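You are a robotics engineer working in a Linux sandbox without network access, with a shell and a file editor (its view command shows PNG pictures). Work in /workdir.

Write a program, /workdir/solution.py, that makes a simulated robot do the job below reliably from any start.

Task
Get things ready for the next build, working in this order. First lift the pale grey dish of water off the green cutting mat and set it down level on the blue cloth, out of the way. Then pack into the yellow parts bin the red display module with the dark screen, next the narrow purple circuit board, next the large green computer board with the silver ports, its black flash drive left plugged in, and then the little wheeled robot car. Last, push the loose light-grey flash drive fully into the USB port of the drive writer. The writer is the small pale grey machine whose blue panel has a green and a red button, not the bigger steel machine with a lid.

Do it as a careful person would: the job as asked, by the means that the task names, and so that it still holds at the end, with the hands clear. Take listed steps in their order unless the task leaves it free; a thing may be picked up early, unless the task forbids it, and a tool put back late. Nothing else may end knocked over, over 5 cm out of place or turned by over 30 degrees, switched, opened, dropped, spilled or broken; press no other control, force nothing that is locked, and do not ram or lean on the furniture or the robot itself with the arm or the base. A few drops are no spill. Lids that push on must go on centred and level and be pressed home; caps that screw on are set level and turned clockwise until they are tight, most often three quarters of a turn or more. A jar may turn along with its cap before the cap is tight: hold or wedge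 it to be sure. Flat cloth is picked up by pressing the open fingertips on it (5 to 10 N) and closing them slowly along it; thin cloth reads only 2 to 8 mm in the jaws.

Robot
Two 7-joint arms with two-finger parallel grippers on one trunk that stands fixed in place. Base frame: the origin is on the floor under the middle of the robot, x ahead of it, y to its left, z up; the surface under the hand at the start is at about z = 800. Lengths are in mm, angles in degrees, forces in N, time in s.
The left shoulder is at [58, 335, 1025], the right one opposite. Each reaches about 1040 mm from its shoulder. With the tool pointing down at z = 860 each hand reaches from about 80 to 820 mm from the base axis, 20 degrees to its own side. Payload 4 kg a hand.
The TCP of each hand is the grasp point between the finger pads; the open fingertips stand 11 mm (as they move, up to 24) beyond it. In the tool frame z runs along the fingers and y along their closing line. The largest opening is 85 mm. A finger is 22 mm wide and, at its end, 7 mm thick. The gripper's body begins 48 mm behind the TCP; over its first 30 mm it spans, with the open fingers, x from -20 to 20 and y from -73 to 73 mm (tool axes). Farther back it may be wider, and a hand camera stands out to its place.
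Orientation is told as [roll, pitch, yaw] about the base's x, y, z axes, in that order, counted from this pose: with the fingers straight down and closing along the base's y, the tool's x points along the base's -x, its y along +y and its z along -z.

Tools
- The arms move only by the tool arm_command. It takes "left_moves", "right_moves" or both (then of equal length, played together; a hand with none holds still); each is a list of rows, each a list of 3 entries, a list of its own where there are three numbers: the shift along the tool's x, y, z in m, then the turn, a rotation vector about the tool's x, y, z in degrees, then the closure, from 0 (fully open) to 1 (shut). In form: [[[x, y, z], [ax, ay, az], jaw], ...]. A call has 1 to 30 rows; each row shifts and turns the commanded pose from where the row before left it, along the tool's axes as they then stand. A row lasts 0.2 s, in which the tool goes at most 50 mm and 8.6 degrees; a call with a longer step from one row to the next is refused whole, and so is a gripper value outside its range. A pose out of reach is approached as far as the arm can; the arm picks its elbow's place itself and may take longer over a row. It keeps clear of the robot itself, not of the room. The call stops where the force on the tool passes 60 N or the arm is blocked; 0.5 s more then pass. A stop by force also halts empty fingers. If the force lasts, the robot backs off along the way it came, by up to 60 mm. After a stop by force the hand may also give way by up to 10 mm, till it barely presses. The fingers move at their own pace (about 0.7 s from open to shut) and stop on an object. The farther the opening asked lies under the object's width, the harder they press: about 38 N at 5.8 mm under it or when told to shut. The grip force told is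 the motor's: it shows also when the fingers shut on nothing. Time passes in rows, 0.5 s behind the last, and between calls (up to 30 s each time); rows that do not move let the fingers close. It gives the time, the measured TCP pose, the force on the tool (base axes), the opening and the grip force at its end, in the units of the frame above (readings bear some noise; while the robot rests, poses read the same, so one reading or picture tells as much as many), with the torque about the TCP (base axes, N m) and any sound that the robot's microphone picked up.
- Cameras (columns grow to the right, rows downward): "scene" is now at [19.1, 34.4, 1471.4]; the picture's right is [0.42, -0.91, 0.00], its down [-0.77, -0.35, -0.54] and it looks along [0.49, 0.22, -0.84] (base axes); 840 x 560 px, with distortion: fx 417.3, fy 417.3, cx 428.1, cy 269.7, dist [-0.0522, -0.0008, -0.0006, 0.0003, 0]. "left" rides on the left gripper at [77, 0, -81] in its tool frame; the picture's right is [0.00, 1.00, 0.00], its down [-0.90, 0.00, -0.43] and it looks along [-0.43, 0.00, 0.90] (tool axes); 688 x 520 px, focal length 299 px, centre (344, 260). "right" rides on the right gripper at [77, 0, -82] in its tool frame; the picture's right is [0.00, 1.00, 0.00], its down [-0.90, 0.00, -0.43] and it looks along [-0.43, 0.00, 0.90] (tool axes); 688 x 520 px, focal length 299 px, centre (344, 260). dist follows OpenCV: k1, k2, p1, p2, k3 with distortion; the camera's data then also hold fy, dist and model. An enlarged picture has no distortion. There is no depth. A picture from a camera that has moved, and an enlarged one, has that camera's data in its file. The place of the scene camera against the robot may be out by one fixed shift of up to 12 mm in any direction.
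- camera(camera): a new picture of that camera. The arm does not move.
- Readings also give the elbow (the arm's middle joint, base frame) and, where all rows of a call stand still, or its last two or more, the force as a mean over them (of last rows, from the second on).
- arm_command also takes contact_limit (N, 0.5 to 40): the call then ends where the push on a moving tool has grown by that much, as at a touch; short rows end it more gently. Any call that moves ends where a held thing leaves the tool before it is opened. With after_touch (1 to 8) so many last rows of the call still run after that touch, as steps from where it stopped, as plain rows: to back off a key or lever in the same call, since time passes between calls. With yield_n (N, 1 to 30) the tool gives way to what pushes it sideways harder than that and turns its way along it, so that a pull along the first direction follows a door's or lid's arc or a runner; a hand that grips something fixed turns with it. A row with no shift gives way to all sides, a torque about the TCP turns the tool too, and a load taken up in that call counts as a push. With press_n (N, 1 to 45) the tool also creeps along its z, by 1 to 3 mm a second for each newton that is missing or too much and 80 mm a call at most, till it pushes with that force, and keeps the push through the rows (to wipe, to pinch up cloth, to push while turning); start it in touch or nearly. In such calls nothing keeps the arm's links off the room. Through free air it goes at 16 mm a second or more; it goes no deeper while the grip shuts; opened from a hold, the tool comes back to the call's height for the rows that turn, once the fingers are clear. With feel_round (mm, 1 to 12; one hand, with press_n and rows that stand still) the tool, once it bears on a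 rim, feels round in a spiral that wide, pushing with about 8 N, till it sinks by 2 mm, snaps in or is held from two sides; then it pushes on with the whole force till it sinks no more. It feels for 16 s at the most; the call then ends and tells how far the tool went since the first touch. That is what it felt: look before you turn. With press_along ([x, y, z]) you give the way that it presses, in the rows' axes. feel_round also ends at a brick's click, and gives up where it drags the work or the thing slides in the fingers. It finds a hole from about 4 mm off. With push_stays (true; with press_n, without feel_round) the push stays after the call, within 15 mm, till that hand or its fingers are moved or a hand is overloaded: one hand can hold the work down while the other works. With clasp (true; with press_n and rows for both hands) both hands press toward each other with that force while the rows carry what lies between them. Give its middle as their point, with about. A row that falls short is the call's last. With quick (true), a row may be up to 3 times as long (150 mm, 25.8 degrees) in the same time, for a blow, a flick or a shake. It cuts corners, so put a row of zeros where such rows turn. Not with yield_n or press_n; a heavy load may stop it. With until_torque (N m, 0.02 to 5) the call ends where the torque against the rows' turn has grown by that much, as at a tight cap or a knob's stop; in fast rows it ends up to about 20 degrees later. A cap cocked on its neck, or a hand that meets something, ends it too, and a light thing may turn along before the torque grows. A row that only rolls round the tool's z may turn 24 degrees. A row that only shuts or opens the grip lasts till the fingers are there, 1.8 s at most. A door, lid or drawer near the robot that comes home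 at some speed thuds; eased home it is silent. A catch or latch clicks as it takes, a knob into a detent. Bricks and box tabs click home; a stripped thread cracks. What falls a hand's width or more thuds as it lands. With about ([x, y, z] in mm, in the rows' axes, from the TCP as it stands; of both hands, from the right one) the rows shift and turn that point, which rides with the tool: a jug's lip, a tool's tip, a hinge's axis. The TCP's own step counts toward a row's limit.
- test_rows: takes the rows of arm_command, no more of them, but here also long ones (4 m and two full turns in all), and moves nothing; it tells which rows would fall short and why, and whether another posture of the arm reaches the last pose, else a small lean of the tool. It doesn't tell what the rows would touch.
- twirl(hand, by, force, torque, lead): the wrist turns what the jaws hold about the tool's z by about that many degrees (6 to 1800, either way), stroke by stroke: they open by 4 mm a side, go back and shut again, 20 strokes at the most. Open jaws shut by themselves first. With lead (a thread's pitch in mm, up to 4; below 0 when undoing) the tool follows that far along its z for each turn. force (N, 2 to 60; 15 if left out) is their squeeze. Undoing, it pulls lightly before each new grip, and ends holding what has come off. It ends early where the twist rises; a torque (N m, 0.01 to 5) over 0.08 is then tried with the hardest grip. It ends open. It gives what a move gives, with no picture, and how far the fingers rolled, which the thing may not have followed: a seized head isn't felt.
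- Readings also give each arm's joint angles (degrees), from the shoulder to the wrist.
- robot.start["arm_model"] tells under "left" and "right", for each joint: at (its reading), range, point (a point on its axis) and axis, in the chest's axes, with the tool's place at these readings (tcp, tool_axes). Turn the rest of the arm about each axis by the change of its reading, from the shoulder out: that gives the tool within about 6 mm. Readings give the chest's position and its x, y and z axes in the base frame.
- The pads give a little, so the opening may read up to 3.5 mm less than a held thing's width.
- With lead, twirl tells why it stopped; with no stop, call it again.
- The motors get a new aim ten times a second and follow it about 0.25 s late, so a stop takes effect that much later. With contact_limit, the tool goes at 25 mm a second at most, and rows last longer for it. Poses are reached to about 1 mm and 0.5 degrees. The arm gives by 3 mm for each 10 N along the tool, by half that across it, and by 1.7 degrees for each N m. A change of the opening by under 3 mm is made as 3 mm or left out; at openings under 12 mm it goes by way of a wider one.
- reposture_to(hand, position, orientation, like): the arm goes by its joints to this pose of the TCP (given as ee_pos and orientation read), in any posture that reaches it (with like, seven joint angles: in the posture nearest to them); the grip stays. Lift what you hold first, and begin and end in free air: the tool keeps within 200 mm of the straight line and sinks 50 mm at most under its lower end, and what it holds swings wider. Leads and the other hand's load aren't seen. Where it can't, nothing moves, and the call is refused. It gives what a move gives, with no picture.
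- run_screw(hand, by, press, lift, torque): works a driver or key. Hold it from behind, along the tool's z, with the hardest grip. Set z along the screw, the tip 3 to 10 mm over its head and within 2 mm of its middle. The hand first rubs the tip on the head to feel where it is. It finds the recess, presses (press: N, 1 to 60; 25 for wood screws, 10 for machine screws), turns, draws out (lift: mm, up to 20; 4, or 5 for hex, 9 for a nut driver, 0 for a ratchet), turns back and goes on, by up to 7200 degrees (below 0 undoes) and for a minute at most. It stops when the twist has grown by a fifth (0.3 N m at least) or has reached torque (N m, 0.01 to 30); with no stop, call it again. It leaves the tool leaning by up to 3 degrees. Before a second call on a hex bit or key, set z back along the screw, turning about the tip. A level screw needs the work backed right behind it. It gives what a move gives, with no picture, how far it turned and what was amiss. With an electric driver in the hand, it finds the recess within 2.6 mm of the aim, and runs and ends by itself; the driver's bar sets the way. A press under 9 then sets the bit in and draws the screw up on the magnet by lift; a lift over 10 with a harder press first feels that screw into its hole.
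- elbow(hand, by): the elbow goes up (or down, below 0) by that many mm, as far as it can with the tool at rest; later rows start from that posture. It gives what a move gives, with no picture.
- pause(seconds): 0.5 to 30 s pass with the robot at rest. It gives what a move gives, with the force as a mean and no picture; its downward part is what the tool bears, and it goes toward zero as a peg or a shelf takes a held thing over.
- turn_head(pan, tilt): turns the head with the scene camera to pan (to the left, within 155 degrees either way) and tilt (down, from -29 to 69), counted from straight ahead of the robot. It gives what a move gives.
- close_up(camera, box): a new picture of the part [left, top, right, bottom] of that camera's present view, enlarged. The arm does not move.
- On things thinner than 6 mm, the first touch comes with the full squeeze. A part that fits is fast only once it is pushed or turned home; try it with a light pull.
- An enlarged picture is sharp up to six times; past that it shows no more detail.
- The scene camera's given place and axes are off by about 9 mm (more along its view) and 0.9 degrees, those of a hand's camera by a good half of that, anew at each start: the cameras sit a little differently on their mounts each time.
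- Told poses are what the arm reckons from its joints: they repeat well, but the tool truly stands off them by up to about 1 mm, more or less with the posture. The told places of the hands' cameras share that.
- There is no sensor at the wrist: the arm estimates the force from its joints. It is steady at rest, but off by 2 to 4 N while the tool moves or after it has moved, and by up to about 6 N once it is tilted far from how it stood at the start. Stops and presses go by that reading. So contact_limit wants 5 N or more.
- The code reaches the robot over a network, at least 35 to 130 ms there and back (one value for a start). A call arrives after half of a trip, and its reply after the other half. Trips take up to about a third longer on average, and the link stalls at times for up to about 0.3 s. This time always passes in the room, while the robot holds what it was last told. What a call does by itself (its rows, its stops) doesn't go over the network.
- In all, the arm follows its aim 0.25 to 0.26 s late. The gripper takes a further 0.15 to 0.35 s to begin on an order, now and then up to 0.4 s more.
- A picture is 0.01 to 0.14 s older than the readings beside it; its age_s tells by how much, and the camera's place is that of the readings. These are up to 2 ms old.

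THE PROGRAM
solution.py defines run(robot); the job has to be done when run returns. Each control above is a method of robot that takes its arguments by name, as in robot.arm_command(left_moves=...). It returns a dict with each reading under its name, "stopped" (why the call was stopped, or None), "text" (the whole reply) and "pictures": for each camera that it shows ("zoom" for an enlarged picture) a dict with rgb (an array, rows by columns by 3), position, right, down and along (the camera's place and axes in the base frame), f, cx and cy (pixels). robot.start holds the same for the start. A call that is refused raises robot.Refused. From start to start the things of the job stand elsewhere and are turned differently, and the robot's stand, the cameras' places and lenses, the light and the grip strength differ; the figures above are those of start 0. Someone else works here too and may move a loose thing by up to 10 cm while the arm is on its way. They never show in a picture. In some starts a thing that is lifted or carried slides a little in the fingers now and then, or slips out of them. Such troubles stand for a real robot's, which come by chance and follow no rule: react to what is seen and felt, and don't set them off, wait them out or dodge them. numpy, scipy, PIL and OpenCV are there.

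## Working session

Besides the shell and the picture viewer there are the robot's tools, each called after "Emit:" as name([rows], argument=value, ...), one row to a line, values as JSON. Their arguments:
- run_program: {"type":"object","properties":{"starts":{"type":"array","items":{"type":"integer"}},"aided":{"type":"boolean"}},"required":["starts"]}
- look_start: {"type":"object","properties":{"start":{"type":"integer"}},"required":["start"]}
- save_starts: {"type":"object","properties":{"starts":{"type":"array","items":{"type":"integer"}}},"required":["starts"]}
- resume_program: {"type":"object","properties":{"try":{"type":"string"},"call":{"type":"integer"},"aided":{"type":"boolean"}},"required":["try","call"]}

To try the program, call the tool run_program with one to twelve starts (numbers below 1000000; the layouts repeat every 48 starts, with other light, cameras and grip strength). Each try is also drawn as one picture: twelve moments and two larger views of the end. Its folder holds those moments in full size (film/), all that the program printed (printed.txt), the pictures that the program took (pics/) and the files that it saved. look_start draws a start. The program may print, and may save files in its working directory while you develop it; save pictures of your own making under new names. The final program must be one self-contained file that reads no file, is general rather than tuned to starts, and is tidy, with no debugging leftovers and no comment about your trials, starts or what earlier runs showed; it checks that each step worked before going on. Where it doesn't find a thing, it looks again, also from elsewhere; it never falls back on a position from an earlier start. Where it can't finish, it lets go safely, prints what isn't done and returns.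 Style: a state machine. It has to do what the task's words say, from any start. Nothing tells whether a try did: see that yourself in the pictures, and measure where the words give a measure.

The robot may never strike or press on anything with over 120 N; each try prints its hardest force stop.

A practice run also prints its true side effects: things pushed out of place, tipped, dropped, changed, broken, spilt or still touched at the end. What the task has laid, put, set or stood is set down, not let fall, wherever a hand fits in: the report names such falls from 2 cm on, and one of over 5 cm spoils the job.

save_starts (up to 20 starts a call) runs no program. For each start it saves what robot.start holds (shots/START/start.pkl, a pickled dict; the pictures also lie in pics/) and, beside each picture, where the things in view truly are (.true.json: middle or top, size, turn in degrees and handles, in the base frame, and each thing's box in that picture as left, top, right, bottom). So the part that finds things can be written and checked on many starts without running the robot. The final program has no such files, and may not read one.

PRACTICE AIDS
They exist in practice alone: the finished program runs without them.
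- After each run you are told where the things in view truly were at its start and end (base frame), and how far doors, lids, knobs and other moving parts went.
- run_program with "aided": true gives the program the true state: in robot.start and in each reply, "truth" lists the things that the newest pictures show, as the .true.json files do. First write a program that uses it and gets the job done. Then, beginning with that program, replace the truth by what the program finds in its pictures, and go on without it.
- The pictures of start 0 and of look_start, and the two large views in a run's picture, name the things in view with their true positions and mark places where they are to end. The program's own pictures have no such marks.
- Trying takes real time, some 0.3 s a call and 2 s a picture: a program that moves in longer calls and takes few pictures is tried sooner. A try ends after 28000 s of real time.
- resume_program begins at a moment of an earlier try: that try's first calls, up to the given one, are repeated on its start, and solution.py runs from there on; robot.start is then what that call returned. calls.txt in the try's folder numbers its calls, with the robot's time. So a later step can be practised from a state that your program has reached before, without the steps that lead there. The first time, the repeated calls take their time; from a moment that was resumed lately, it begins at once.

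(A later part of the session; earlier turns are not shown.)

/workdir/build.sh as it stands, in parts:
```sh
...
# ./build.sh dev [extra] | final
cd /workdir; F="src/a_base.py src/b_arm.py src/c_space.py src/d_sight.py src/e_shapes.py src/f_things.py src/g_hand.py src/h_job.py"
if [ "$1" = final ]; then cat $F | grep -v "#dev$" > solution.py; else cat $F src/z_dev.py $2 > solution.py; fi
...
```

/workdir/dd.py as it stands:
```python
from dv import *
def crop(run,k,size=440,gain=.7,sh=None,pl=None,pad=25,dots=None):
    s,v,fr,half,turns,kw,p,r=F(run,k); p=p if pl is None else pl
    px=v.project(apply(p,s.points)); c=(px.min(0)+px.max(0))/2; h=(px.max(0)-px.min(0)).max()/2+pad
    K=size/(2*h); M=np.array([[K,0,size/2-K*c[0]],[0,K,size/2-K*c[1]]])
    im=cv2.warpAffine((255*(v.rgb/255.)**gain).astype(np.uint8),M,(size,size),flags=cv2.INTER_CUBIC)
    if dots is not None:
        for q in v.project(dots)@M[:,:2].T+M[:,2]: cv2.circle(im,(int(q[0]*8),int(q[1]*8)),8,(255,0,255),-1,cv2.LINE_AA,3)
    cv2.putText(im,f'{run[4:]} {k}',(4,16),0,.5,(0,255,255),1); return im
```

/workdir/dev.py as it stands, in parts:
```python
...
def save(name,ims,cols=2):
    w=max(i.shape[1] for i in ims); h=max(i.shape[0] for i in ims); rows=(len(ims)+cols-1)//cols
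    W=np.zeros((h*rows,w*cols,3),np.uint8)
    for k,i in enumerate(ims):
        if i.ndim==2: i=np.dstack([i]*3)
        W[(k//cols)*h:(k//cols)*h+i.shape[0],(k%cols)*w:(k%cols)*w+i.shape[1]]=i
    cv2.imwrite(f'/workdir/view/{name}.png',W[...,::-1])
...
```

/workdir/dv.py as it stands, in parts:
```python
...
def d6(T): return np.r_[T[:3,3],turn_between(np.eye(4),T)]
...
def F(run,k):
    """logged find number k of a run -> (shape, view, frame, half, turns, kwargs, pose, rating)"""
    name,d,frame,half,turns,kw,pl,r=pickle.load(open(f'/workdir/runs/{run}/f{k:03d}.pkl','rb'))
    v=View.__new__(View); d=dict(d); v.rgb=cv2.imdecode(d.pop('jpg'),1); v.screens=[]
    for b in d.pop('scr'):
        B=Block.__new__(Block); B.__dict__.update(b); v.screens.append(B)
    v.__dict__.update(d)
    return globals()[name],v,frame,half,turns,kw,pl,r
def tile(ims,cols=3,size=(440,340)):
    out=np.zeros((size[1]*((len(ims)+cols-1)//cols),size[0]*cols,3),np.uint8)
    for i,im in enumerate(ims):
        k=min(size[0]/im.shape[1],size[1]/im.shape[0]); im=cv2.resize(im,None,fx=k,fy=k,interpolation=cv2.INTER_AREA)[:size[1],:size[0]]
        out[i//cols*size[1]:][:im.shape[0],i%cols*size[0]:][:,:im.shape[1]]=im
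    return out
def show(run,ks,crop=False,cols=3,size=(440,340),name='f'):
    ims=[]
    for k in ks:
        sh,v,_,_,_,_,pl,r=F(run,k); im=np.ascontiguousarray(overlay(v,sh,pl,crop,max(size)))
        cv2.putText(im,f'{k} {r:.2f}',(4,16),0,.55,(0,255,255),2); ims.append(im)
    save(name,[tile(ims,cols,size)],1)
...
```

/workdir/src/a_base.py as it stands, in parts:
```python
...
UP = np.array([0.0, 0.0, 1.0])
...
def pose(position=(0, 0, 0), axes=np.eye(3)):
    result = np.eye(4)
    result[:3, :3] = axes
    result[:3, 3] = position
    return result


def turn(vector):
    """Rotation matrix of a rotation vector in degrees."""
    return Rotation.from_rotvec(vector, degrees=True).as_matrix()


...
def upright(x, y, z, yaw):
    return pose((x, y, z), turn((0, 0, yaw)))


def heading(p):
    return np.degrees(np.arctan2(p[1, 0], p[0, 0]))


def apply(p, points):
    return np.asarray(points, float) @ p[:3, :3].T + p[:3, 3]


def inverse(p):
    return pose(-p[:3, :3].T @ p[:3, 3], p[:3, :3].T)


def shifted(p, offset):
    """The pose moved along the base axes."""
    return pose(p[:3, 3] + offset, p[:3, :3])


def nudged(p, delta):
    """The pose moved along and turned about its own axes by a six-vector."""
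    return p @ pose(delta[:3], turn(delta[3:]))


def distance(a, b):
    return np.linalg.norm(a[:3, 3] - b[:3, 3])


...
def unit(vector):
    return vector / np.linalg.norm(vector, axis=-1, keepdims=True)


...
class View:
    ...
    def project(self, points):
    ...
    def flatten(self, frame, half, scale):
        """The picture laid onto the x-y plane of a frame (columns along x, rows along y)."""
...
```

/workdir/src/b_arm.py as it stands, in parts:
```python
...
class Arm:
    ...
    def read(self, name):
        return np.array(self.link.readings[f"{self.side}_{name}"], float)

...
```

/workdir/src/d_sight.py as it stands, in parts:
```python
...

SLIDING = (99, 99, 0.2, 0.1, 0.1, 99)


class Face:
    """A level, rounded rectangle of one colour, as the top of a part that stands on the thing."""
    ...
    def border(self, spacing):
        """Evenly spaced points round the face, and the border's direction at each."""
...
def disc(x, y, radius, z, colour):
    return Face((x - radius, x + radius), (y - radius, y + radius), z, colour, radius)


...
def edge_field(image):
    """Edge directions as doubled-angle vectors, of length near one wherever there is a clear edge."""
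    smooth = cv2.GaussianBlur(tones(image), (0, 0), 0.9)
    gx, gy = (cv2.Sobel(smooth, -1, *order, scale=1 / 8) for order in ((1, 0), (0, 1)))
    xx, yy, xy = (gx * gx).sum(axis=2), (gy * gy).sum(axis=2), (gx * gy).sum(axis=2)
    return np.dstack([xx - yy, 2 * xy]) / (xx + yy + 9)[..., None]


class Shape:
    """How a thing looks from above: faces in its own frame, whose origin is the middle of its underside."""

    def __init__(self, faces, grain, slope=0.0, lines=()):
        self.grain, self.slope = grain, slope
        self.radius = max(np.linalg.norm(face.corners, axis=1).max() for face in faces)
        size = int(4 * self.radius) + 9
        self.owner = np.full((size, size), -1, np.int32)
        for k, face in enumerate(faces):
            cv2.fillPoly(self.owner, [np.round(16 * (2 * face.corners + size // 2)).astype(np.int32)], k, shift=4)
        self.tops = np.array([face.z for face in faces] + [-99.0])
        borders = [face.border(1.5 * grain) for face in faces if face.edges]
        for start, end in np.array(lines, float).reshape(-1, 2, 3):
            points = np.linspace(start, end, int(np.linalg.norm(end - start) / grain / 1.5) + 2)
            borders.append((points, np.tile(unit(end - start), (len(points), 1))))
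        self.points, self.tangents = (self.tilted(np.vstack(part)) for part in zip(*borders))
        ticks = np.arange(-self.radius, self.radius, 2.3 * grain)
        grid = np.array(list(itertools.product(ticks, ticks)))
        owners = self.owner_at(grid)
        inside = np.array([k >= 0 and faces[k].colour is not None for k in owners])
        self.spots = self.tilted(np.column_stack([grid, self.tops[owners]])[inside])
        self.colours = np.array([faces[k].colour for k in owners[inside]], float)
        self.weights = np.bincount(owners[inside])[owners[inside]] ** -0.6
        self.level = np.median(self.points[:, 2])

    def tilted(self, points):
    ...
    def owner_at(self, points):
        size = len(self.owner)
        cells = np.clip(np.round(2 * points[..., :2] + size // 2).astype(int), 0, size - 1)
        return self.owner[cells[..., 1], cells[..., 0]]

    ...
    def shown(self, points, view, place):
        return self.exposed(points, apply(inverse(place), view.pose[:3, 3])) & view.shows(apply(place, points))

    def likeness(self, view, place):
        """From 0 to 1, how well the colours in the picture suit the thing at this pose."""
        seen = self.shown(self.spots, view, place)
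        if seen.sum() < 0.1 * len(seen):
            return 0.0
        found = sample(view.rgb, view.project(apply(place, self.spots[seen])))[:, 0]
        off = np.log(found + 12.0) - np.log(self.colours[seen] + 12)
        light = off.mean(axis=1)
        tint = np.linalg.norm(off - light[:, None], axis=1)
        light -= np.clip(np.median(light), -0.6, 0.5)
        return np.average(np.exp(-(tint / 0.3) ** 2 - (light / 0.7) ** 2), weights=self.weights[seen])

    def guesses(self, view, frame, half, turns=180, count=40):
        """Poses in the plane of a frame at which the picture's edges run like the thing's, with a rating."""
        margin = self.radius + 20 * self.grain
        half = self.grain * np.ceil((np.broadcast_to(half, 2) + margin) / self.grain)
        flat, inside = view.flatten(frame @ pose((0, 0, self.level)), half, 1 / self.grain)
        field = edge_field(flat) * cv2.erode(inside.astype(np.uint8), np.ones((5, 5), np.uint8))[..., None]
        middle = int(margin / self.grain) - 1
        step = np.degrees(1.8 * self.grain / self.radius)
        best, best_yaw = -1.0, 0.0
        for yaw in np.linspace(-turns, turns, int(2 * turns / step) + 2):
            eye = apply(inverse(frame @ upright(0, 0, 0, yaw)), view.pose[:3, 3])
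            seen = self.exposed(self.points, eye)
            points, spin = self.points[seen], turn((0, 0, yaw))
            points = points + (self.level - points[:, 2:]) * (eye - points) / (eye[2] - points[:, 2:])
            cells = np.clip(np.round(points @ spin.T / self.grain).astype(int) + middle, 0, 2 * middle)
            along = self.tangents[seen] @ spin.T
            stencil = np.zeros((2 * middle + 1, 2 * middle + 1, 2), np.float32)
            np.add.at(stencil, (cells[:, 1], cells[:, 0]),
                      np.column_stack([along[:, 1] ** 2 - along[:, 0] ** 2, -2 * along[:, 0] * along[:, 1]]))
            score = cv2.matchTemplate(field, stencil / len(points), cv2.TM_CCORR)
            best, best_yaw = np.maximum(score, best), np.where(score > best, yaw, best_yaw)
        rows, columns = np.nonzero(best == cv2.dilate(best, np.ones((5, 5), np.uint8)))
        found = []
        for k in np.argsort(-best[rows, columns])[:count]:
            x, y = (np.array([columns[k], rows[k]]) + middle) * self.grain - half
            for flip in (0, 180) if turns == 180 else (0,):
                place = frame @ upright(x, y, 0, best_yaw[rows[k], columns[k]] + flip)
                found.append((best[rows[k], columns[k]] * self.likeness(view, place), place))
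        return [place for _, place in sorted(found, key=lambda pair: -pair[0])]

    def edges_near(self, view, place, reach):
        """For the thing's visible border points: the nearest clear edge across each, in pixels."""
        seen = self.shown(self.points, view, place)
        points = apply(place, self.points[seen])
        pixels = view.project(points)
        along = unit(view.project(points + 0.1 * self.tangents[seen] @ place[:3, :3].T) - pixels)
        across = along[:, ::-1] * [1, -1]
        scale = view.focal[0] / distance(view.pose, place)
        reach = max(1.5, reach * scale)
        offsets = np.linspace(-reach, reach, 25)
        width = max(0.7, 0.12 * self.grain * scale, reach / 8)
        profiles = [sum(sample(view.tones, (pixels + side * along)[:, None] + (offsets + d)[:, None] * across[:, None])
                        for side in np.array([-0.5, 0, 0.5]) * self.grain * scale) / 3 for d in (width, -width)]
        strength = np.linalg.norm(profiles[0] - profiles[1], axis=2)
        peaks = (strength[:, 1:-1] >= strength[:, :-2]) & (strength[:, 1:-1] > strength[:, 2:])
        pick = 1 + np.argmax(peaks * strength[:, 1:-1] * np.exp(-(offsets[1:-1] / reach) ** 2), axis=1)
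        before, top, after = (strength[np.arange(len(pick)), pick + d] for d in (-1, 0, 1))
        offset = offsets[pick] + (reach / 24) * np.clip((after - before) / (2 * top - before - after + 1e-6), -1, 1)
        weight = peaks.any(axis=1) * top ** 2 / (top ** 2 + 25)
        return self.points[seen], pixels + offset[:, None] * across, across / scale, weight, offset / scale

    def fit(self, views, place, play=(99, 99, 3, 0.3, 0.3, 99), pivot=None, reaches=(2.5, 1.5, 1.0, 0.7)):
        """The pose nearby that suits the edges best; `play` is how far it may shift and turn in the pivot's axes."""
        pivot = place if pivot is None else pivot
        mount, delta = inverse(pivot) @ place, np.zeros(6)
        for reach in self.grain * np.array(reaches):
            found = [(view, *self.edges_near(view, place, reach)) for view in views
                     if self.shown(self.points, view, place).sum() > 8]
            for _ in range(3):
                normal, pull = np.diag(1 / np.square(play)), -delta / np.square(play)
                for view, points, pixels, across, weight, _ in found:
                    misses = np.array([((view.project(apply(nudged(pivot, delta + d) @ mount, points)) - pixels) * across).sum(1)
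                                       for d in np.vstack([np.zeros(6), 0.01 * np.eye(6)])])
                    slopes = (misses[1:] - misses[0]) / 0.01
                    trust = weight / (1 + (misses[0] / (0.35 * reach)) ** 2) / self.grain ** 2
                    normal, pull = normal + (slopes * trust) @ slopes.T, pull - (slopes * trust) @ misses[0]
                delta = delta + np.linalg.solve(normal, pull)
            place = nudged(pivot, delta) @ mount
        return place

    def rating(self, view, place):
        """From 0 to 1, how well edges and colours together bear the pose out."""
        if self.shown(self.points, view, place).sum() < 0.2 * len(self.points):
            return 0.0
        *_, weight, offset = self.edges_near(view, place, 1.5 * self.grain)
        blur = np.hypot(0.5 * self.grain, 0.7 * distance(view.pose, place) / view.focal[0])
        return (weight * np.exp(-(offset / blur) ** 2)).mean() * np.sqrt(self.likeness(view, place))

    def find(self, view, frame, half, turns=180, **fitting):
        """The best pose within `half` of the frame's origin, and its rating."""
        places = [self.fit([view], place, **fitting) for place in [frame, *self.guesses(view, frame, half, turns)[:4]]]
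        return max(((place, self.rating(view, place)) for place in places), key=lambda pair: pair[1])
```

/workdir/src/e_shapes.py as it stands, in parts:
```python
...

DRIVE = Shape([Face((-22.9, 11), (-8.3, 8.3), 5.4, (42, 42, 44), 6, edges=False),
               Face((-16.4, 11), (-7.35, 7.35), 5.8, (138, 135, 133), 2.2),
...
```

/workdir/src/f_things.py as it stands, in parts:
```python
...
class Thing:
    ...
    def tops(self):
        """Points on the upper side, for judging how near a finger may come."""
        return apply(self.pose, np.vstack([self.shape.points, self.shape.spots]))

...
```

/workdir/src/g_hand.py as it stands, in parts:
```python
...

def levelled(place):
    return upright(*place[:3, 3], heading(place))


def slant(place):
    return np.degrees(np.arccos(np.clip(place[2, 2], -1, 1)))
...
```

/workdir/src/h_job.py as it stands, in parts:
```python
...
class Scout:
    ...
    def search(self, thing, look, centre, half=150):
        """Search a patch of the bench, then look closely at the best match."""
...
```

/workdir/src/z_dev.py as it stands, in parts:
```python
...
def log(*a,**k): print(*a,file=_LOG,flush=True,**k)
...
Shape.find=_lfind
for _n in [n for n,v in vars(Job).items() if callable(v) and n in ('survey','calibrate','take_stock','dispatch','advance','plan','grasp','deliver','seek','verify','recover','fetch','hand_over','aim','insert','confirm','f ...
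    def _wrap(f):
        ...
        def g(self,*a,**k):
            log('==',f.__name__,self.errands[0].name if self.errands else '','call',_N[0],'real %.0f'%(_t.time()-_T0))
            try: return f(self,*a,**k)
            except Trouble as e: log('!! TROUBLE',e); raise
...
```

View /workdir/view/f.png

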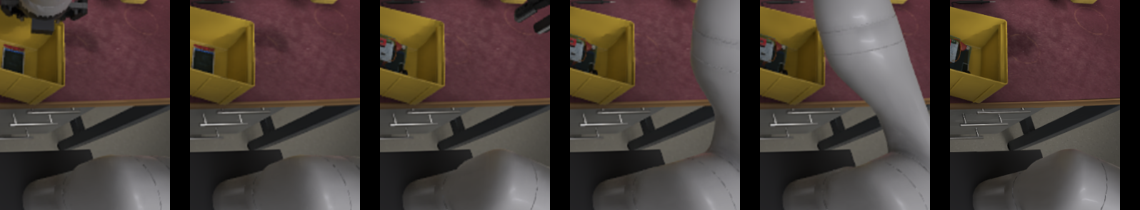

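```bash
cd /workdir; cp -r src src_017; python - <<'E'
import re
p='src/d_sight.py'; s=open(p).read()
s=s.replace("        self.level = np.median(self.points[:, 2])\n","")
a=s.index("    def guesses("); b=s.index("    def edges_near(")
s=s[:a]+'''    def stencil(self, place, eye, level, size):
        """The thing's edges as an eye sees them against a level plane, for matching with an edge field."""
        seen = self.exposed(self.points, apply(inverse(place), eye))
        ends = apply(place, [self.points[seen], self.points[seen] + 0.1 * self.tangents[seen]])
        ends = ends + (level - ends[..., 2:]) * (eye - ends) / (eye[2] - ends[..., 2:])
        along = unit(ends[1] - ends[0])
        cells = np.clip(np.round(ends[0] / self.grain).astype(int) + size, 0, 2 * size)
        stencil = np.zeros((2 * size + 1, 2 * size + 1, 2), np.float32)
        np.add.at(stencil, (cells[:, 1], cells[:, 0]),
                  np.column_stack([along[:, 1] ** 2 - along[:, 0] ** 2, -2 * along[:, 0] * along[:, 1]]))
        return stencil / int(seen.sum())

    def guesses(self, view, frame, half, turns, rest, count=40):
        """Poses on the plane of a frame at which the picture's edges run like the thing's, the likeliest first."""
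        margin, level = self.radius + 20 * self.grain, np.median(apply(rest, self.points)[:, 2])
        half = self.grain * np.ceil((np.broadcast_to(half, 2) + margin) / self.grain)
        flat, inside = view.flatten(frame @ pose((0, 0, level)), half, 1 / self.grain)
        field = edge_field(flat) * cv2.erode(inside.astype(np.uint8), np.ones((5, 5), np.uint8))[..., None]
        size, eye = int(margin / self.grain) - 1, apply(inverse(frame), view.pose[:3, 3])
        step = np.degrees(1.8 * self.grain / self.radius)
        best, best_yaw = -1.0, 0.0
        for yaw in np.linspace(-turns, turns, int(2 * turns / step) + 2):
            score = cv2.matchTemplate(field, self.stencil(upright(0, 0, 0, yaw) @ rest, eye, level, size), cv2.TM_CCORR)
            best, best_yaw = np.maximum(score, best), np.where(score > best, yaw, best_yaw)
        rows, columns = np.nonzero(best == cv2.dilate(best, np.ones((5, 5), np.uint8)))
        found = []
        for k in np.argsort(-best[rows, columns])[:count]:
            x, y = (np.array([columns[k], rows[k]]) + size) * self.grain - half
            for flip in (0, 180) if turns == 180 else (0,):
                place = frame @ upright(x, y, 0, best_yaw[rows[k], columns[k]] + flip) @ rest
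                found.append((best[rows[k], columns[k]] * self.likeness(view, place), place))
        return [place for _, place in sorted(found, key=lambda pair: -pair[0])]

'''+s[b:]
a=s.index("    def find(")
s=s[:a]+'''    def find(self, view, frame, half, turns=180, rest=np.eye(4), play=STANDING, pivot=None, depths=()):
        """The best pose within `half` of the frame's origin, and its rating.

        The thing lies on the frame's plane as `rest` says; `depths` are other distances from the camera to be tried."""

        def best(starts):
            places = [self.fit([view], p, play, p @ inverse(rest) if pivot is None else pivot) for p in starts]
            return max(((place, self.rating(view, place)) for place in places), key=lambda pair: pair[1])

        found = best([frame @ rest, *self.guesses(view, frame, half, turns, rest)[:4]])
        if depths:
            middle = apply(found[0], self.points.mean(axis=0))
            level = frame @ levelled(inverse(frame) @ found[0] @ inverse(rest)) @ rest
            level = shifted(level, middle - apply(level, self.points.mean(axis=0)))
            other = best([shifted(level, depth * unit(middle - view.pose[:3, 3])) for depth in depths])
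            found = other if other[1] > 1.1 * found[1] else found
        return found


class Slab(Shape):
    """A flat thing with two like faces, which may be seen from any side; `rims` are the faces whose sides show."""

    def __init__(self, rims, faces, grain, thickness, lines):
        super().__init__(rims + faces, grain)
        self.middle = thickness / 2
        mirror = pose((0, 0, thickness), np.diag([1.0, 1.0, -1.0]))
        across = [np.linspace((x, y, mirror[2, 3] - z), (x, y, z), 5) for x, y, z in lines]
        self.points = np.vstack([self.points, apply(mirror, self.points), *across])
        self.tangents = np.vstack([self.tangents, self.tangents, np.tile(UP, (5 * len(lines), 1))])
        self.spots = np.vstack([self.spots, apply(mirror, self.spots)])
        self.colours, self.weights = np.vstack([self.colours] * 2), np.tile(self.weights, 2)
        for face in rims:
            points = face.border(2 * grain)[0] * [1, 1, 0] + self.middle * UP
            self.spots = np.vstack([self.spots, points])
            self.colours = np.vstack([self.colours, np.tile(face.colour, (len(points), 1))])
            self.weights = np.r_[self.weights, np.full(len(points), len(points) ** -0.6)]

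    def exposed(self, points, eye):
        way = points[:, None] + unit(eye - points)[:, None] * np.geomspace(1.2, 50, 14)[:, None]
        return np.all(np.abs(way[..., 2] - self.middle) > self.tops[self.owner_at(way)] - self.middle - 0.3, axis=1)
'''
s=s.replace("SLIDING = (99, 99, 0.2, 0.1, 0.1, 99)\n","# How far a fit may shift a thing along x, y, z and turn it about them.\nSLIDING = (99, 99, 0.2, 0.1, 0.1, 99)\nSTANDING = (99, 99, 3, 0.3, 0.3, 99)\n")
s=s.replace("play=(99, 99, 3, 0.3, 0.3, 99), pivot=None, reaches=(2.5, 1.5, 1.0, 0.7)):","play, pivot=None):").replace("self.grain * np.array(reaches)","self.grain * np.array([2.5, 1.5, 1.0, 0.7])")
open(p,'w').write(s)

p='src/e_shapes.py'; s=open(p).read()
a=s.index("DRIVE = Shape("); b=s.index("PORT = ")
s=s[:a]+'''DRIVE_SIDE = [(11, 7), (9, 7.7), (4, 8.2), (-4, 8.5), (-12, 8.5), (-16, 7.9), (-18.5, 7), (-20.7, 5.3), (-22.3, 3), (-22.9, 1)]

DRIVE = Slab([Face(None, None, 5.6, (42, 42, 44), corners=DRIVE_SIDE + [(x, -y) for x, y in DRIVE_SIDE[::-1]]),
              Face((11, 23), (-6, 6), 5.75, (125, 120, 108))],
             [Face((-16.4, 11), (-7.35, 7.35), 5.7, (138, 135, 133), 2.2),
              Face((-14.9, 9.4), (-5.8, 5.8), 7, (138, 135, 133), 1.5),
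              disc(-19.4, 0, 2.7, 5.6, None)],
             grain=0.7, thickness=7, lines=[(x, s * y, 5.6) for x, y in ((23, 6), (11, 7)) for s in (1, -1)])

'''+s[b:]
open(p,'w').write(s)

# move levelled to the base
p='src/g_hand.py'; s=open(p).read()
t='''def levelled(place):
    return upright(*place[:3, 3], heading(place))


'''
s=s.replace(t,''); open(p,'w').write(s)
p='src/a_base.py'; s=open(p).read()
s=s.replace("def apply(p, points):",t+"def apply(p, points):"); open(p,'w').write(s)
E
cat > dtest.py <<'E'
from dd import *
import re
EDGE=pose((0,3.5,8.5),turn((90,0,0)))
for s in (0,1,4,6,18,35):
    run=f'017_start{s}'; out=[]
    L=open(f'runs/{run}/log.txt').read().split('\n'); st=''
    for l in L:
        if l.startswith('=='): st=l.split()[1]
        if 'DRIVE' in l and st in('take_stock','grasp'):
            k=int(re.search(r'#(\d+)',l)[1]); sh,v,fr,half,turns,kw,pl,r=F(run,k)
            p,q=sh.find(v,fr,half,turns,**kw); 
            out.append(f'{k}:{r:.2f}>{q:.2f} d{distance(p,pl):.1f}')
    print(run,*out[:6],sep=' | ')
for run,ks in (('017_start35',range(196,204)),('017_start4',range(185,193))):
    for k in ks:
        sh,v,fr,half,turns,kw,pl,r=F(run,k)
        if sh is not DRIVE: continue
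        t=time.time(); a=sh.find(v,fr,half,turns,**kw); b=sh.find(v,shifted(fr,-3*UP),half,turns,rest=EDGE,**kw)
        print(run,k,'old %.2f flat %.2f'%(r,a[1]),a[0][:2,3].round(),'edge %.2f'%b[1],b[0][:2,3].round(),'%.1fs'%(time.time()-t))
E
python dtest.py
```

```text
017_start0 | 21:0.80>0.50 d0.1 | 22:0.78>0.47 d0.1 | 67:0.76>0.48 d0.3 | 68:0.77>0.49 d0.0 | 98:0.73>0.46 d2.0
017_start1 | 23:0.66>0.46 d0.3 | 24:0.72>0.42 d0.1 | 59:0.78>0.50 d0.3
017_start4 | 21:0.72>0.46 d0.2 | 22:0.74>0.43 d0.1 | 73:0.76>0.47 d0.1 | 85:0.57>0.37 d2.5 | 149:0.76>0.49 d0.5 | 170:0.76>0.49 d0.3
017_start6 | 21:0.79>0.50 d0.1 | 22:0.79>0.49 d0.0
017_start18 | 21:0.70>0.45 d0.2 | 22:0.74>0.45 d0.1 | 72:0.77>0.49 d0.2
017_start35 | 21:0.79>0.53 d0.1 | 22:0.77>0.49 d0.1 | 99:0.75>0.50 d0.4 | 100:0.78>0.50 d0.6
017_start35 196 old 0.45 flat 0.29 [459.  37.] edge 0.56 [455.  37.] 4.7s
017_start35 197 old 0.43 flat 0.22 [459.  37.] edge 0.54 [455.  37.] 1.8s
017_start35 198 old 0.36 flat 0.30 [ 419. -102.] edge 0.52 [458.  42.] 4.9s
017_start35 199 old 0.24 flat 0.19 [ 419. -102.] edge 0.19 [ 415. -103.] 1.7s
017_start35 200 old 0.48 flat 0.32 [459.  37.] edge 0.58 [455.  37.] 5.0s
017_start35 201 old 0.42 flat 0.23 [459.  37.] edge 0.54 [455.  37.] 1.8s
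017_start35 202 old 0.46 flat 0.27 [459.  37.] edge 0.55 [455.  37.] 5.1s
017_start35 203 old 0.43 flat 0.23 [459.  37.] edge 0.54 [455.  37.] 1.6s
017_start4 185 old 0.24 flat 0.23 [802. 108.] edge 0.31 [898. -46.] 4.9s
017_start4 186 old 0.37 flat 0.29 [879.  30.] edge 0.43 [806. 112.] 4.8s
017_start4 187 old 0.23 flat 0.21 [877.  14.] edge 0.24 [875.   8.] 1.8s
017_start4 188 old 0.33 flat 0.21 [783. -18.] edge 0.48 [808. 112.] 5.1s
017_start4 189 old 0.34 flat 0.21 [804. 107.] edge 0.46 [808. 112.] 1.7s
017_start4 190 old 0.26 flat 0.23 [ 951. -188.] edge 0.37 [ 909. -200.] 5.0s
017_start4 191 old 0.26 flat 0.35 [527. -15.] edge 0.30 [541.  74.] 4.6s
017_start4 192 old 0.29 flat 0.25 [ 605. -247.] edge 0.19 [ 658. -266.] 4.7s
```

```bash
cd /workdir; sed -i 's/Face((-14.9, 9.4), (-5.8, 5.8), 7, (138, 135, 133), 1.5),/Face((-14.9, 9.4), (-5.8, 5.8), 7, (138, 135, 133), 1.5, edges=False),/' src/e_shapes.py; cat >> dd.py <<'E'
EDGE=pose((0,3.5,8.5),turn((90,0,0)))
def good(sh,v,p,size=390,gain=.7,txt=''):
    px=v.project(apply(p,sh.points)); c=(px.min(0)+px.max(0))/2; h=(px.max(0)-px.min(0)).max()*.6
    K=size/(2*h); M=np.array([[K,0,size/2-K*c[0]],[0,K,size/2-K*c[1]]])
    im=cv2.warpAffine((255*(v.rgb/255.)**gain).astype(np.uint8),M,(size,size),flags=cv2.INTER_CUBIC)
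    pts,_,_,w,off=sh.edges_near(v,p,1.5*sh.grain); blur=np.hypot(0.5*sh.grain,0.7*distance(v.pose,p)/v.focal[0]); g=w*np.exp(-(off/blur)**2)
    for q,a in zip(v.project(apply(p,pts))@M[:,:2].T+M[:,2],g): cv2.circle(im,(int(q[0]*8),int(q[1]*8)),12,(int(255*(1-a)),int(255*a),0),-1,cv2.LINE_AA,3)
    cv2.putText(im,f'{txt} e{g.mean():.2f} l{sh.likeness(v,p):.2f} r{sh.rating(v,p):.2f}',(4,16),0,.5,(0,255,255),1); return im
E
python - <<'E'
from dd import *
ims=[]
for run,k,rest in (('017_start0',22,0),('017_start1',59,0),('017_start35',197,1),('017_start4',189,1),('017_start1',62,0),('017_start18',81,0),('017_start4',190,1),('017_start4',191,0)):
    sh,v,fr,half,turns,kw,pl,r=F(run,k)
    p,q=sh.find(v,shifted(fr,-3*rest*UP),half,turns,rest=EDGE if rest else np.eye(4),**kw); ims.append(good(sh,v,p,txt=str(k)))
save('f',[tile(ims,4,(390,390))],1)
E
```

```text
(no output)
```

View /workdir/view/f.png

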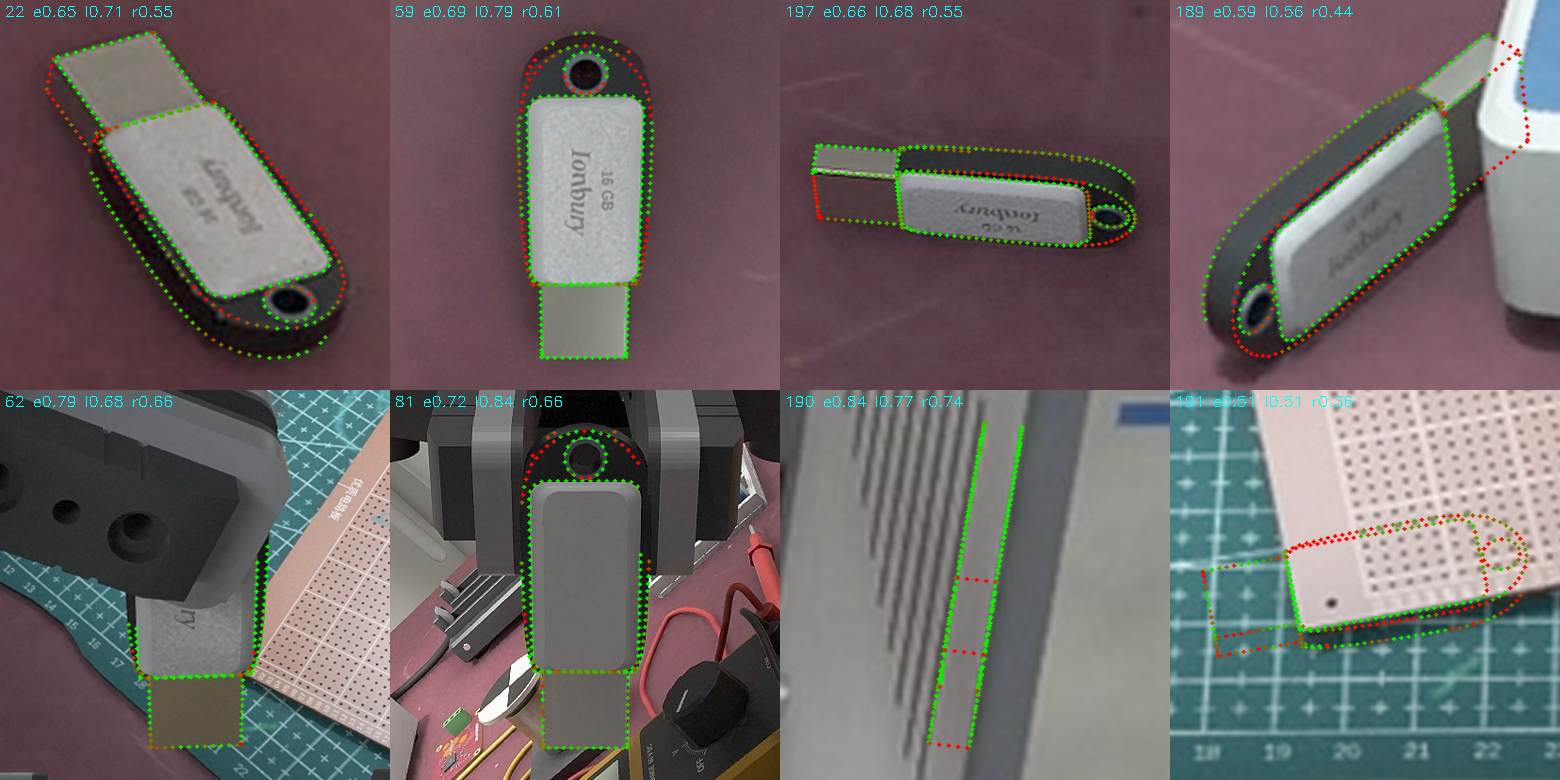

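```bash
cd /workdir; python - <<'E'
p='src/d_sight.py'; s=open(p).read()
a=s.index("    def rating("); b=s.index("    def find(")
s=s[:a]+'''    def rating(self, view, place):
        """From 0 to 1, how well the colours, and the edges of either direction, bear the pose out."""
        if self.shown(self.points, view, place).sum() < self.least_shown * len(self.points):
            return 0.0
        _, _, across, weight, offset = self.edges_near(view, place, 1.5 * self.grain)
        blur = np.hypot(0.5 * self.grain, 0.7 * distance(view.pose, place) / view.focal[0])
        across, met = unit(across), weight * np.exp(-(offset / blur) ** 2)
        found, expected = (np.linalg.det((across.T * share) @ across) for share in (met, 1.0))
        return np.sqrt(max(found, 0) / (expected + 5) * self.likeness(view, place))

'''+s[b:]
s=s.replace('''whose origin is the middle of its underside."""

''','''whose origin is the middle of its underside."""

    least_shown = 0.2

''')
s=s.replace('''are the faces whose sides show."""

''','''are the faces whose sides show."""

    least_shown = 0.1

''')
s=s.replace("seen.sum() < 0.1 * len(seen)","seen.sum() < 0.5 * self.least_shown * len(seen)")
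open(p,'w').write(s)
E
python dtest.py; cat > rall.py <<'E'
from dd import *
import re,collections
R=collections.defaultdict(list)
for s in (0,1,4,6,18,35):
    run=f'017_start{s}'; st=''
    for l in open(f'runs/{run}/log.txt'):
        if l.startswith('=='): st=l.split()[1]
        if 'find#' in l and 'DRIVE' not in l:
            k=int(re.search(r'#(\d+)',l)[1]); sh,v,fr,half,turns,kw,pl,r=F(run,k)
            if k<140: R[l.split()[1],st].append((r,sh.rating(v,pl)))
for k,a in sorted(R.items()):
    a=np.array(a); a=a[a[:,0]>0.01]
    if len(a): print(k,len(a),'old',np.percentile(a[:,0],[0,50]).round(2),'new',np.percentile(a[:,1],[0,50]).round(2),end=' ;  ')
E
python rall.py | sed "s/[(),']//g"
```

```text
017_start0 | 21:0.80>0.58 d0.1 | 22:0.78>0.55 d0.1 | 67:0.76>0.59 d0.3 | 68:0.77>0.60 d0.0 | 98:0.73>0.56 d2.3
017_start1 | 23:0.66>0.53 d0.2 | 24:0.72>0.51 d0.1 | 59:0.78>0.62 d0.3
017_start4 | 21:0.72>0.54 d0.1 | 22:0.74>0.52 d0.1 | 73:0.76>0.57 d0.2 | 85:0.57>0.39 d2.4 | 149:0.76>0.59 d0.7 | 170:0.76>0.59 d0.4
017_start6 | 21:0.79>0.59 d0.1 | 22:0.79>0.58 d0.0
017_start18 | 21:0.70>0.53 d0.1 | 22:0.74>0.53 d0.1 | 72:0.77>0.61 d0.2
017_start35 | 21:0.79>0.58 d0.1 | 22:0.77>0.55 d0.0 | 99:0.75>0.61 d0.4 | 100:0.78>0.62 d0.7
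017_start35 196 old 0.45 flat 0.32 [444. -50.] edge 0.58 [455.  37.] 4.8s
017_start35 197 old 0.43 flat 0.24 [459.  37.] edge 0.54 [455.  37.] 1.7s
017_start35 198 old 0.36 flat 0.31 [ 419. -102.] edge 0.51 [457.  36.] 4.6s
017_start35 199 old 0.24 flat 0.20 [ 419. -102.] edge 0.22 [ 422. -106.] 1.5s
017_start35 200 old 0.48 flat 0.34 [458.  37.] edge 0.60 [455.  37.] 4.8s
017_start35 201 old 0.42 flat 0.23 [459.  37.] edge 0.54 [455.  37.] 1.6s
017_start35 202 old 0.46 flat 0.36 [557.  62.] edge 0.57 [455.  37.] 4.6s
017_start35 203 old 0.43 flat 0.24 [459.  37.] edge 0.54 [455.  37.] 1.6s
017_start4 185 old 0.24 flat 0.17 [783. -13.] edge 0.22 [898. -46.] 4.7s
017_start4 186 old 0.37 flat 0.30 [876.   2.] edge 0.46 [805. 112.] 4.7s
017_start4 187 old 0.23 flat 0.18 [877.  19.] edge 0.28 [873.  -3.] 1.6s
017_start4 188 old 0.33 flat 0.18 [783. -18.] edge 0.46 [808. 112.] 4.8s
017_start4 189 old 0.34 flat 0.19 [804. 107.] edge 0.44 [808. 112.] 1.7s
017_start4 190 old 0.26 flat 0.17 [ 949. -187.] edge 0.27 [ 909. -200.] 4.4s
017_start4 191 old 0.26 flat 0.38 [506.  60.] edge 0.20 [546.  75.] 4.8s
017_start4 192 old 0.29 flat 0.23 [ 604. -247.] edge 0.15 [ 657. -272.] 4.5s
BIN deliver 31 old [0.38 0.57] new [0.35 0.54] ;  BIN recover 31 old [0.5 0.6] new [0.5  0.57] ;  BIN survey 7 old [0.67 0.73] new [0.63 0.68] ;  BIN take_stock 18 old [0.51 0.64] new [0.5  0.61] ;  CAR deliver 6 old [0.45 0.49] new [0.44 0.47] ;  CAR dispatch 5 old [0.45 0.5 ] new [0.46 0.5 ] ;  CAR grasp 12 old [0.23 0.57] new [0.23 0.57] ;  CAR seek 4 old [0.15 0.29] new [0.13 0.28] ;  CAR take_stock 12 old [0.38 0.48] new [0.38 0.48] ;  CAR verify 5 old [0.27 0.43] new [0.26 0.43] ;  CLOTH deliver 8 old [0.62 0.65] new [0.6  0.64] ;  CLOTH recover 2 old [0.57 0.58] new [0.57 0.57] ;  CLOTH take_stock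 12 old [0.61 0.65] new [0.6  0.64] ;  DISH deliver 8 old [0.45 0.59] new [0.45 0.55] ;  DISH dispatch 8 old [0.5  0.55] new [0.47 0.53] ;  DISH grasp 10 old [0.58 0.68] new [0.55 0.66] ;  DISH seek 4 old [0.3  0.54] new [0.31 0.54] ;  DISH take_stock 12 old [0.32 0.46] new [0.29 0.48] ;  DISH verify 8 old [0.35 0.64] new [0.35 0.63] ;  DISPLAY deliver 7 old [0.57 0.63] new [0.57 0.63] ;  DISPLAY dispatch 6 old [0.46 0.56] new [0.47 0.56] ;  DISPLAY grasp 11 old [0.6 0.7] new [0.58 0.69] ;  DISPLAY seek 5 old [0.09 0.53] new [0.09 0.51] ;  DISPLAY take_stock 12 old [0.63 0.7 ] new [0.62 0.69] ;  DISPLAY verify 6 old [0.29 0.61] new [0.28 0.6 ] ;  GREEN_BOARD deliver 32 old [0.23 0.32] new [0.23 0.31] ;  GREEN_BOARD dispatch 5 old [0.54 0.56] new [0.53 0.56] ;  GREEN_BOARD grasp 22 old [0.25 0.6 ] new [0.26 0.59] ;  GREEN_BOARD seek 2 old [0.63 0.64] new [0.62 0.64] ;  GREEN_BOARD take_stock 12 old [0.55 0.64] new [0.54 0.63] ;  GREEN_BOARD verify 5 old [0.49 0.56] new [0.48 0.55] ;  MAT calibrate 6 old [0.34 0.39] new [0.29 0.32] ;  MAT survey 7 old [0.36 0.46] new [0.34 0.38] ;  PORT aim 15 old [0.76 0.78] new [0.73 0.76] ;  PORT confirm 2 old [0.39 0.46] new [0.4  0.44] ;  PURPLE_BOARD deliver 10 old [0.42 0.6 ] new [0.4 0.6] ;  PURPLE_BOARD dispatch 8 old [0.47 0.53] new [0.46 0.52] ;  PURPLE_BOARD grasp 17 old [0.52 0.63] new [0.5  0.66] ;  PURPLE_BOARD seek 2 old [0.75 0.75] new [0.73 0.74] ;  PURPLE_BOARD take_stock 12 old [0.7  0.73] new [0.69 0.72] ;  PURPLE_BOARD verify 5 old [0.57 0.62] new [0.53 0.59] ;  WRITER aim 15 old [0.72 0.73] new [0.69 0.73] ;  WRITER confirm 2 old [0.68 0.69] new [0.66 0.69] ;  WRITER insert 13 old [0.19 0.23] new [0.12 0.17] ;  WRITER recover 25 old [0.6  0.68] new [0.57 0.66] ;  WRITER take_stock 12 old [0.63 0.7 ] new [0.6  0.68] ;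  
```

```bash
cd /workdir; for s in 0 1 4 18 35; do awk '/== deliver green/,/== verify/' runs/017_start$s/log.txt | grep GREEN | sed 's/ call [0-9]*//; s/r \([0-9.]*\) .*| rel/\1/; s/GREEN_BOARD//' | head -3 | cut -c1-60 | tr '\n' ';'; echo; done; python - <<'E'
from dd import *
import re
ims=[]
for s in (0,1,4,35):
    run=f'017_start{s}'; L=open(f'runs/{run}/log.txt').read(); L=L[L.index('== deliver green'):]
    k=int(re.search(r'#(\d+) GREEN',L)[1]); sh,v,fr,half,turns,kw,pl,r=F(run,k); ims.append(good(sh,v,pl,txt=str(k),gain=1))
save('f',[tile(ims,4,(390,390))],1)
E
```

```text
   find#59  0.58 2.5 1.9 -0.2 0.1 0.3 0.1 0.4s;
   find#51  0.57 0.8 -0.0 -0.8 0.1 0.3 0.2 0.3s;
   find#64  0.57 0.1 -0.9 -0.3 0.0 0.2 -0.0 0.4s;
   find#62  0.52 -1.0 -0.2 -0.7 -0.5 0.3 0.1 0.3s;
   find#53  0.31 1.7 -2.6 -0.7 -1.4 -0.1 -0.8 0.3s;   find#54  0.32 -2.4 -2.9 -0.2 -0.9 1.1 -0.1 0.4s;   find#55  0.30 -3.7 -5.4 1.3 -1.0 -0.3 2.9 0.3s;
```

View /workdir/view/f.png

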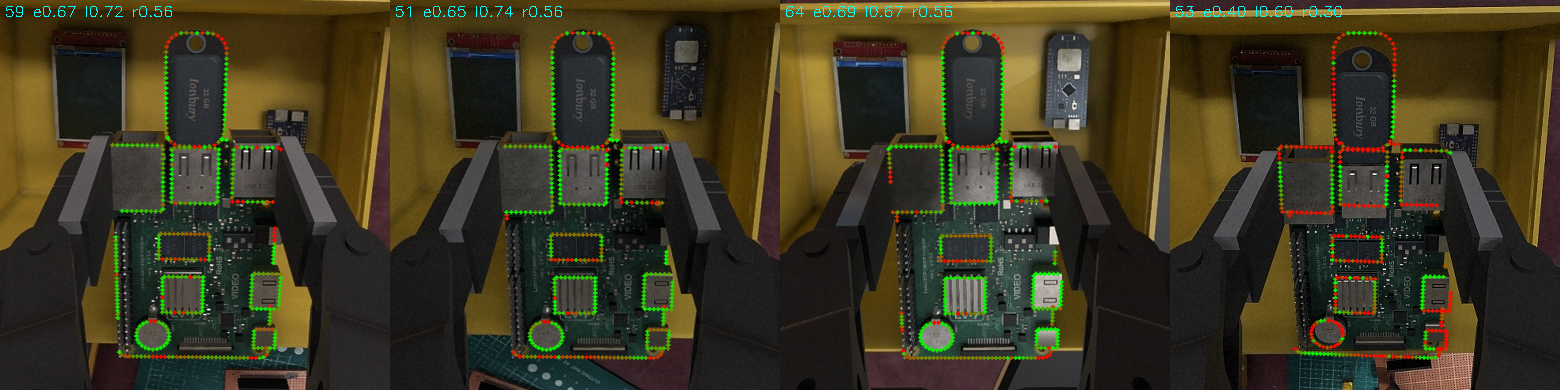

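```bash
cd /workdir; python - <<'E'
from dd import *
import re
run='017_start35'
for k in (53,102,116):
    sh,v,fr,half,turns,kw,pl,r=F(run,k); pv=kw['pivot']
    for play in ((20,2,3,3,12,3),(20,3,10,6,12,4)):
        res=[]
        for sw in (0,12,-12):
            f=nudged(pv,(0,0,0,0,sw,0))@inverse(pv)@fr
            p,q=sh.find(v,f,half,turns,play=play,pivot=pv,depths=(-6,0,5,10,15)); res.append((round(q,2),d6(inverse(pv)@p@inverse(fr)@pv).round(1).tolist(),(p[:3,3]-fr[:3,3]).round(1).tolist()))
        print(k,res[0],max(res))
E
R=1 ./lg 017_start35 '== grasp green' 26 | grep -v "find#.*r 0.3"
```

```text
53 (np.float64(0.37), [-3.7, 2.7, 0.4, -1.4, 0.9, 0.1], [3.1, 2.9, -1.9]) (np.float64(0.37), [-3.7, 2.7, 0.4, -1.4, 0.9, 0.1], [3.1, 2.9, -1.9])
53 (np.float64(0.37), [-3.5, 2.7, 0.2, -1.3, 1.1, 0.2], [3.0, 2.9, -1.7]) (np.float64(0.37), [-3.5, 2.7, 0.2, -1.3, 1.1, 0.2], [3.0, 2.9, -1.7])
102 (np.float64(0.46), [-1.8, -0.7, -0.3, 0.3, -2.8, 0.1], [1.0, -1.0, -2.1]) (np.float64(0.46), [-1.8, -0.7, -0.3, 0.3, -2.8, 0.1], [1.0, -1.0, -2.1])
102 (np.float64(0.46), [-1.6, -0.7, -0.6, -0.4, -2.5, 0.3], [0.9, -1.3, -1.9]) (np.float64(0.46), [-1.6, -0.7, -0.6, -0.4, -2.5, 0.3], [0.9, -1.3, -1.9])
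116 (np.float64(0.61), [-2.1, 0.8, 1.3, -0.0, 6.3, -1.4], [1.0, 0.3, -1.7]) (np.float64(0.61), [-2.1, 0.8, 1.3, -0.0, 6.3, -1.4], [1.0, 0.3, -1.7])
116 (np.float64(0.61), [-2.2, 0.8, 1.5, 0.2, 6.2, -1.3], [1.1, 0.1, -1.8]) (np.float64(0.61), [-2.2, 0.8, 1.5, 0.2, 6.2, -1.3], [1.1, 0.1, -1.8])
== grasp green computer board call 141
142 t287 l 4 P 429 -60 973 O -25 20 174 F 0 0 -1 w 62 
143 t290 l 11 P 646 -25 902 O 0 13 152 F 2 1 -1 w 62 
 find#51 GREEN_BOARD r 0.61 619 -12 806 0 0 -27 | rel -0 0 -0 0 0 -0.2
145 t292 l 5 P 645 -25 873 O 0 13 151 F 1 0 -1 w 62 
146 t296 l 17 CL P 645 -25 832 O 0 13 152 F -0 0 -1 w 62 
147 t298 l 4 P 645 -25 833 O 0 13 152 F -0 0 -1 w 50 
148 t302 l 13 P 646 -25 903 O 0 13 152 F 0 -0 -2 w 50 
== dispatch green computer board call 148
 find#52 GREEN_BOARD r 0.55 619 -11 877 -0 0 -27 | rel -0 0 -0 -0 0 0.2
== deliver green computer board call 149
150 t309 l 30 P 389 -115 966 O -0 14 3 F 1 0 -1 w 50 
151 t310 l 1 P 389 -115 966 O -0 14 3 F 1 0 -1 w 50 
 find#56 GREEN_BOARD r 0.28 415 -110 925 -39 0 -170 | rel -4 -4 0 -1 -0 1.6
 find#58 GREEN_BOARD r 0.24 396 -110 927 -59 -0 -163 | rel 9 -5 -0 -0 0 3.0
 find#59 GREEN_BOARD r 0.29 424 -111 967 58 2 -167 | rel -5 -2 -1 0 -1 -1.3
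 find#60 BIN r 0.57 406 -131 798 -0 0 -175 | rel -1 0 -0 -0 -0 0.5
155 t314 l 4 P 385 -118 969 O -1 3 4 F 1 0 -2 w 50 
 find#62 GREEN_BOARD r 0.26 416 -113 935 -18 -0 -173 | rel -0 -0 1 -0 0 1.1
 find#64 GREEN_BOARD r 0.28 406 -114 930 -39 -0 -169 | rel 5 -0 0 -0 -1 1.8
```

```bash
cd /workdir; python - <<'E'
from dd import *
run='017_start35'; ims=[]
for k in (52,53,101,102):
    sh,v,fr,half,turns,kw,pl,r=F(run,k); pv=kw['pivot']
    ims.append((255*(v.rgb/255.)**.7).astype(np.uint8)[:,130:560]); print(v.focal,v.centre,d6(inverse(pv)@v.pose),d6(inverse(pv)@fr))
save('f',[np.hstack(ims)],.9)
E
```

```text
[421. 421.] [360.4 152.9] [ 68.27   2.89 -85.34 -19.66 -19.96  88.24] [ -34.6     1.      3.21 -178.66    0.    -21.94]
[424.5 424.5] [364.8 149.9] [ 66.65   5.41 -86.4  -19.74 -19.92  88.16] [-35.46   0.08   3.14 178.53  -0.39  22.26]
[1252.2 1252.2] [400.1 -25.7] [ 74.82   4.74 -98.43 -19.96 -19.84  88.08] [ -10.41   -0.      9.3    -0.   -170.     -0.  ]
[1260.4 1260.4] [396.3 -25.4] [ 74.49   3.78 -99.03 -20.01 -19.78  87.96] [ -10.83    0.17   10.31   -0.05 -170.25   -0.31]Traceback (most recent call last):
  File "<stdin>", line 6, in <module>
  File "/workdir/dev.py", line 28, in save
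    W=np.zeros((h*rows,w*cols,3),np.uint8)
TypeError: 'float' object cannot be interpreted as an integer
```

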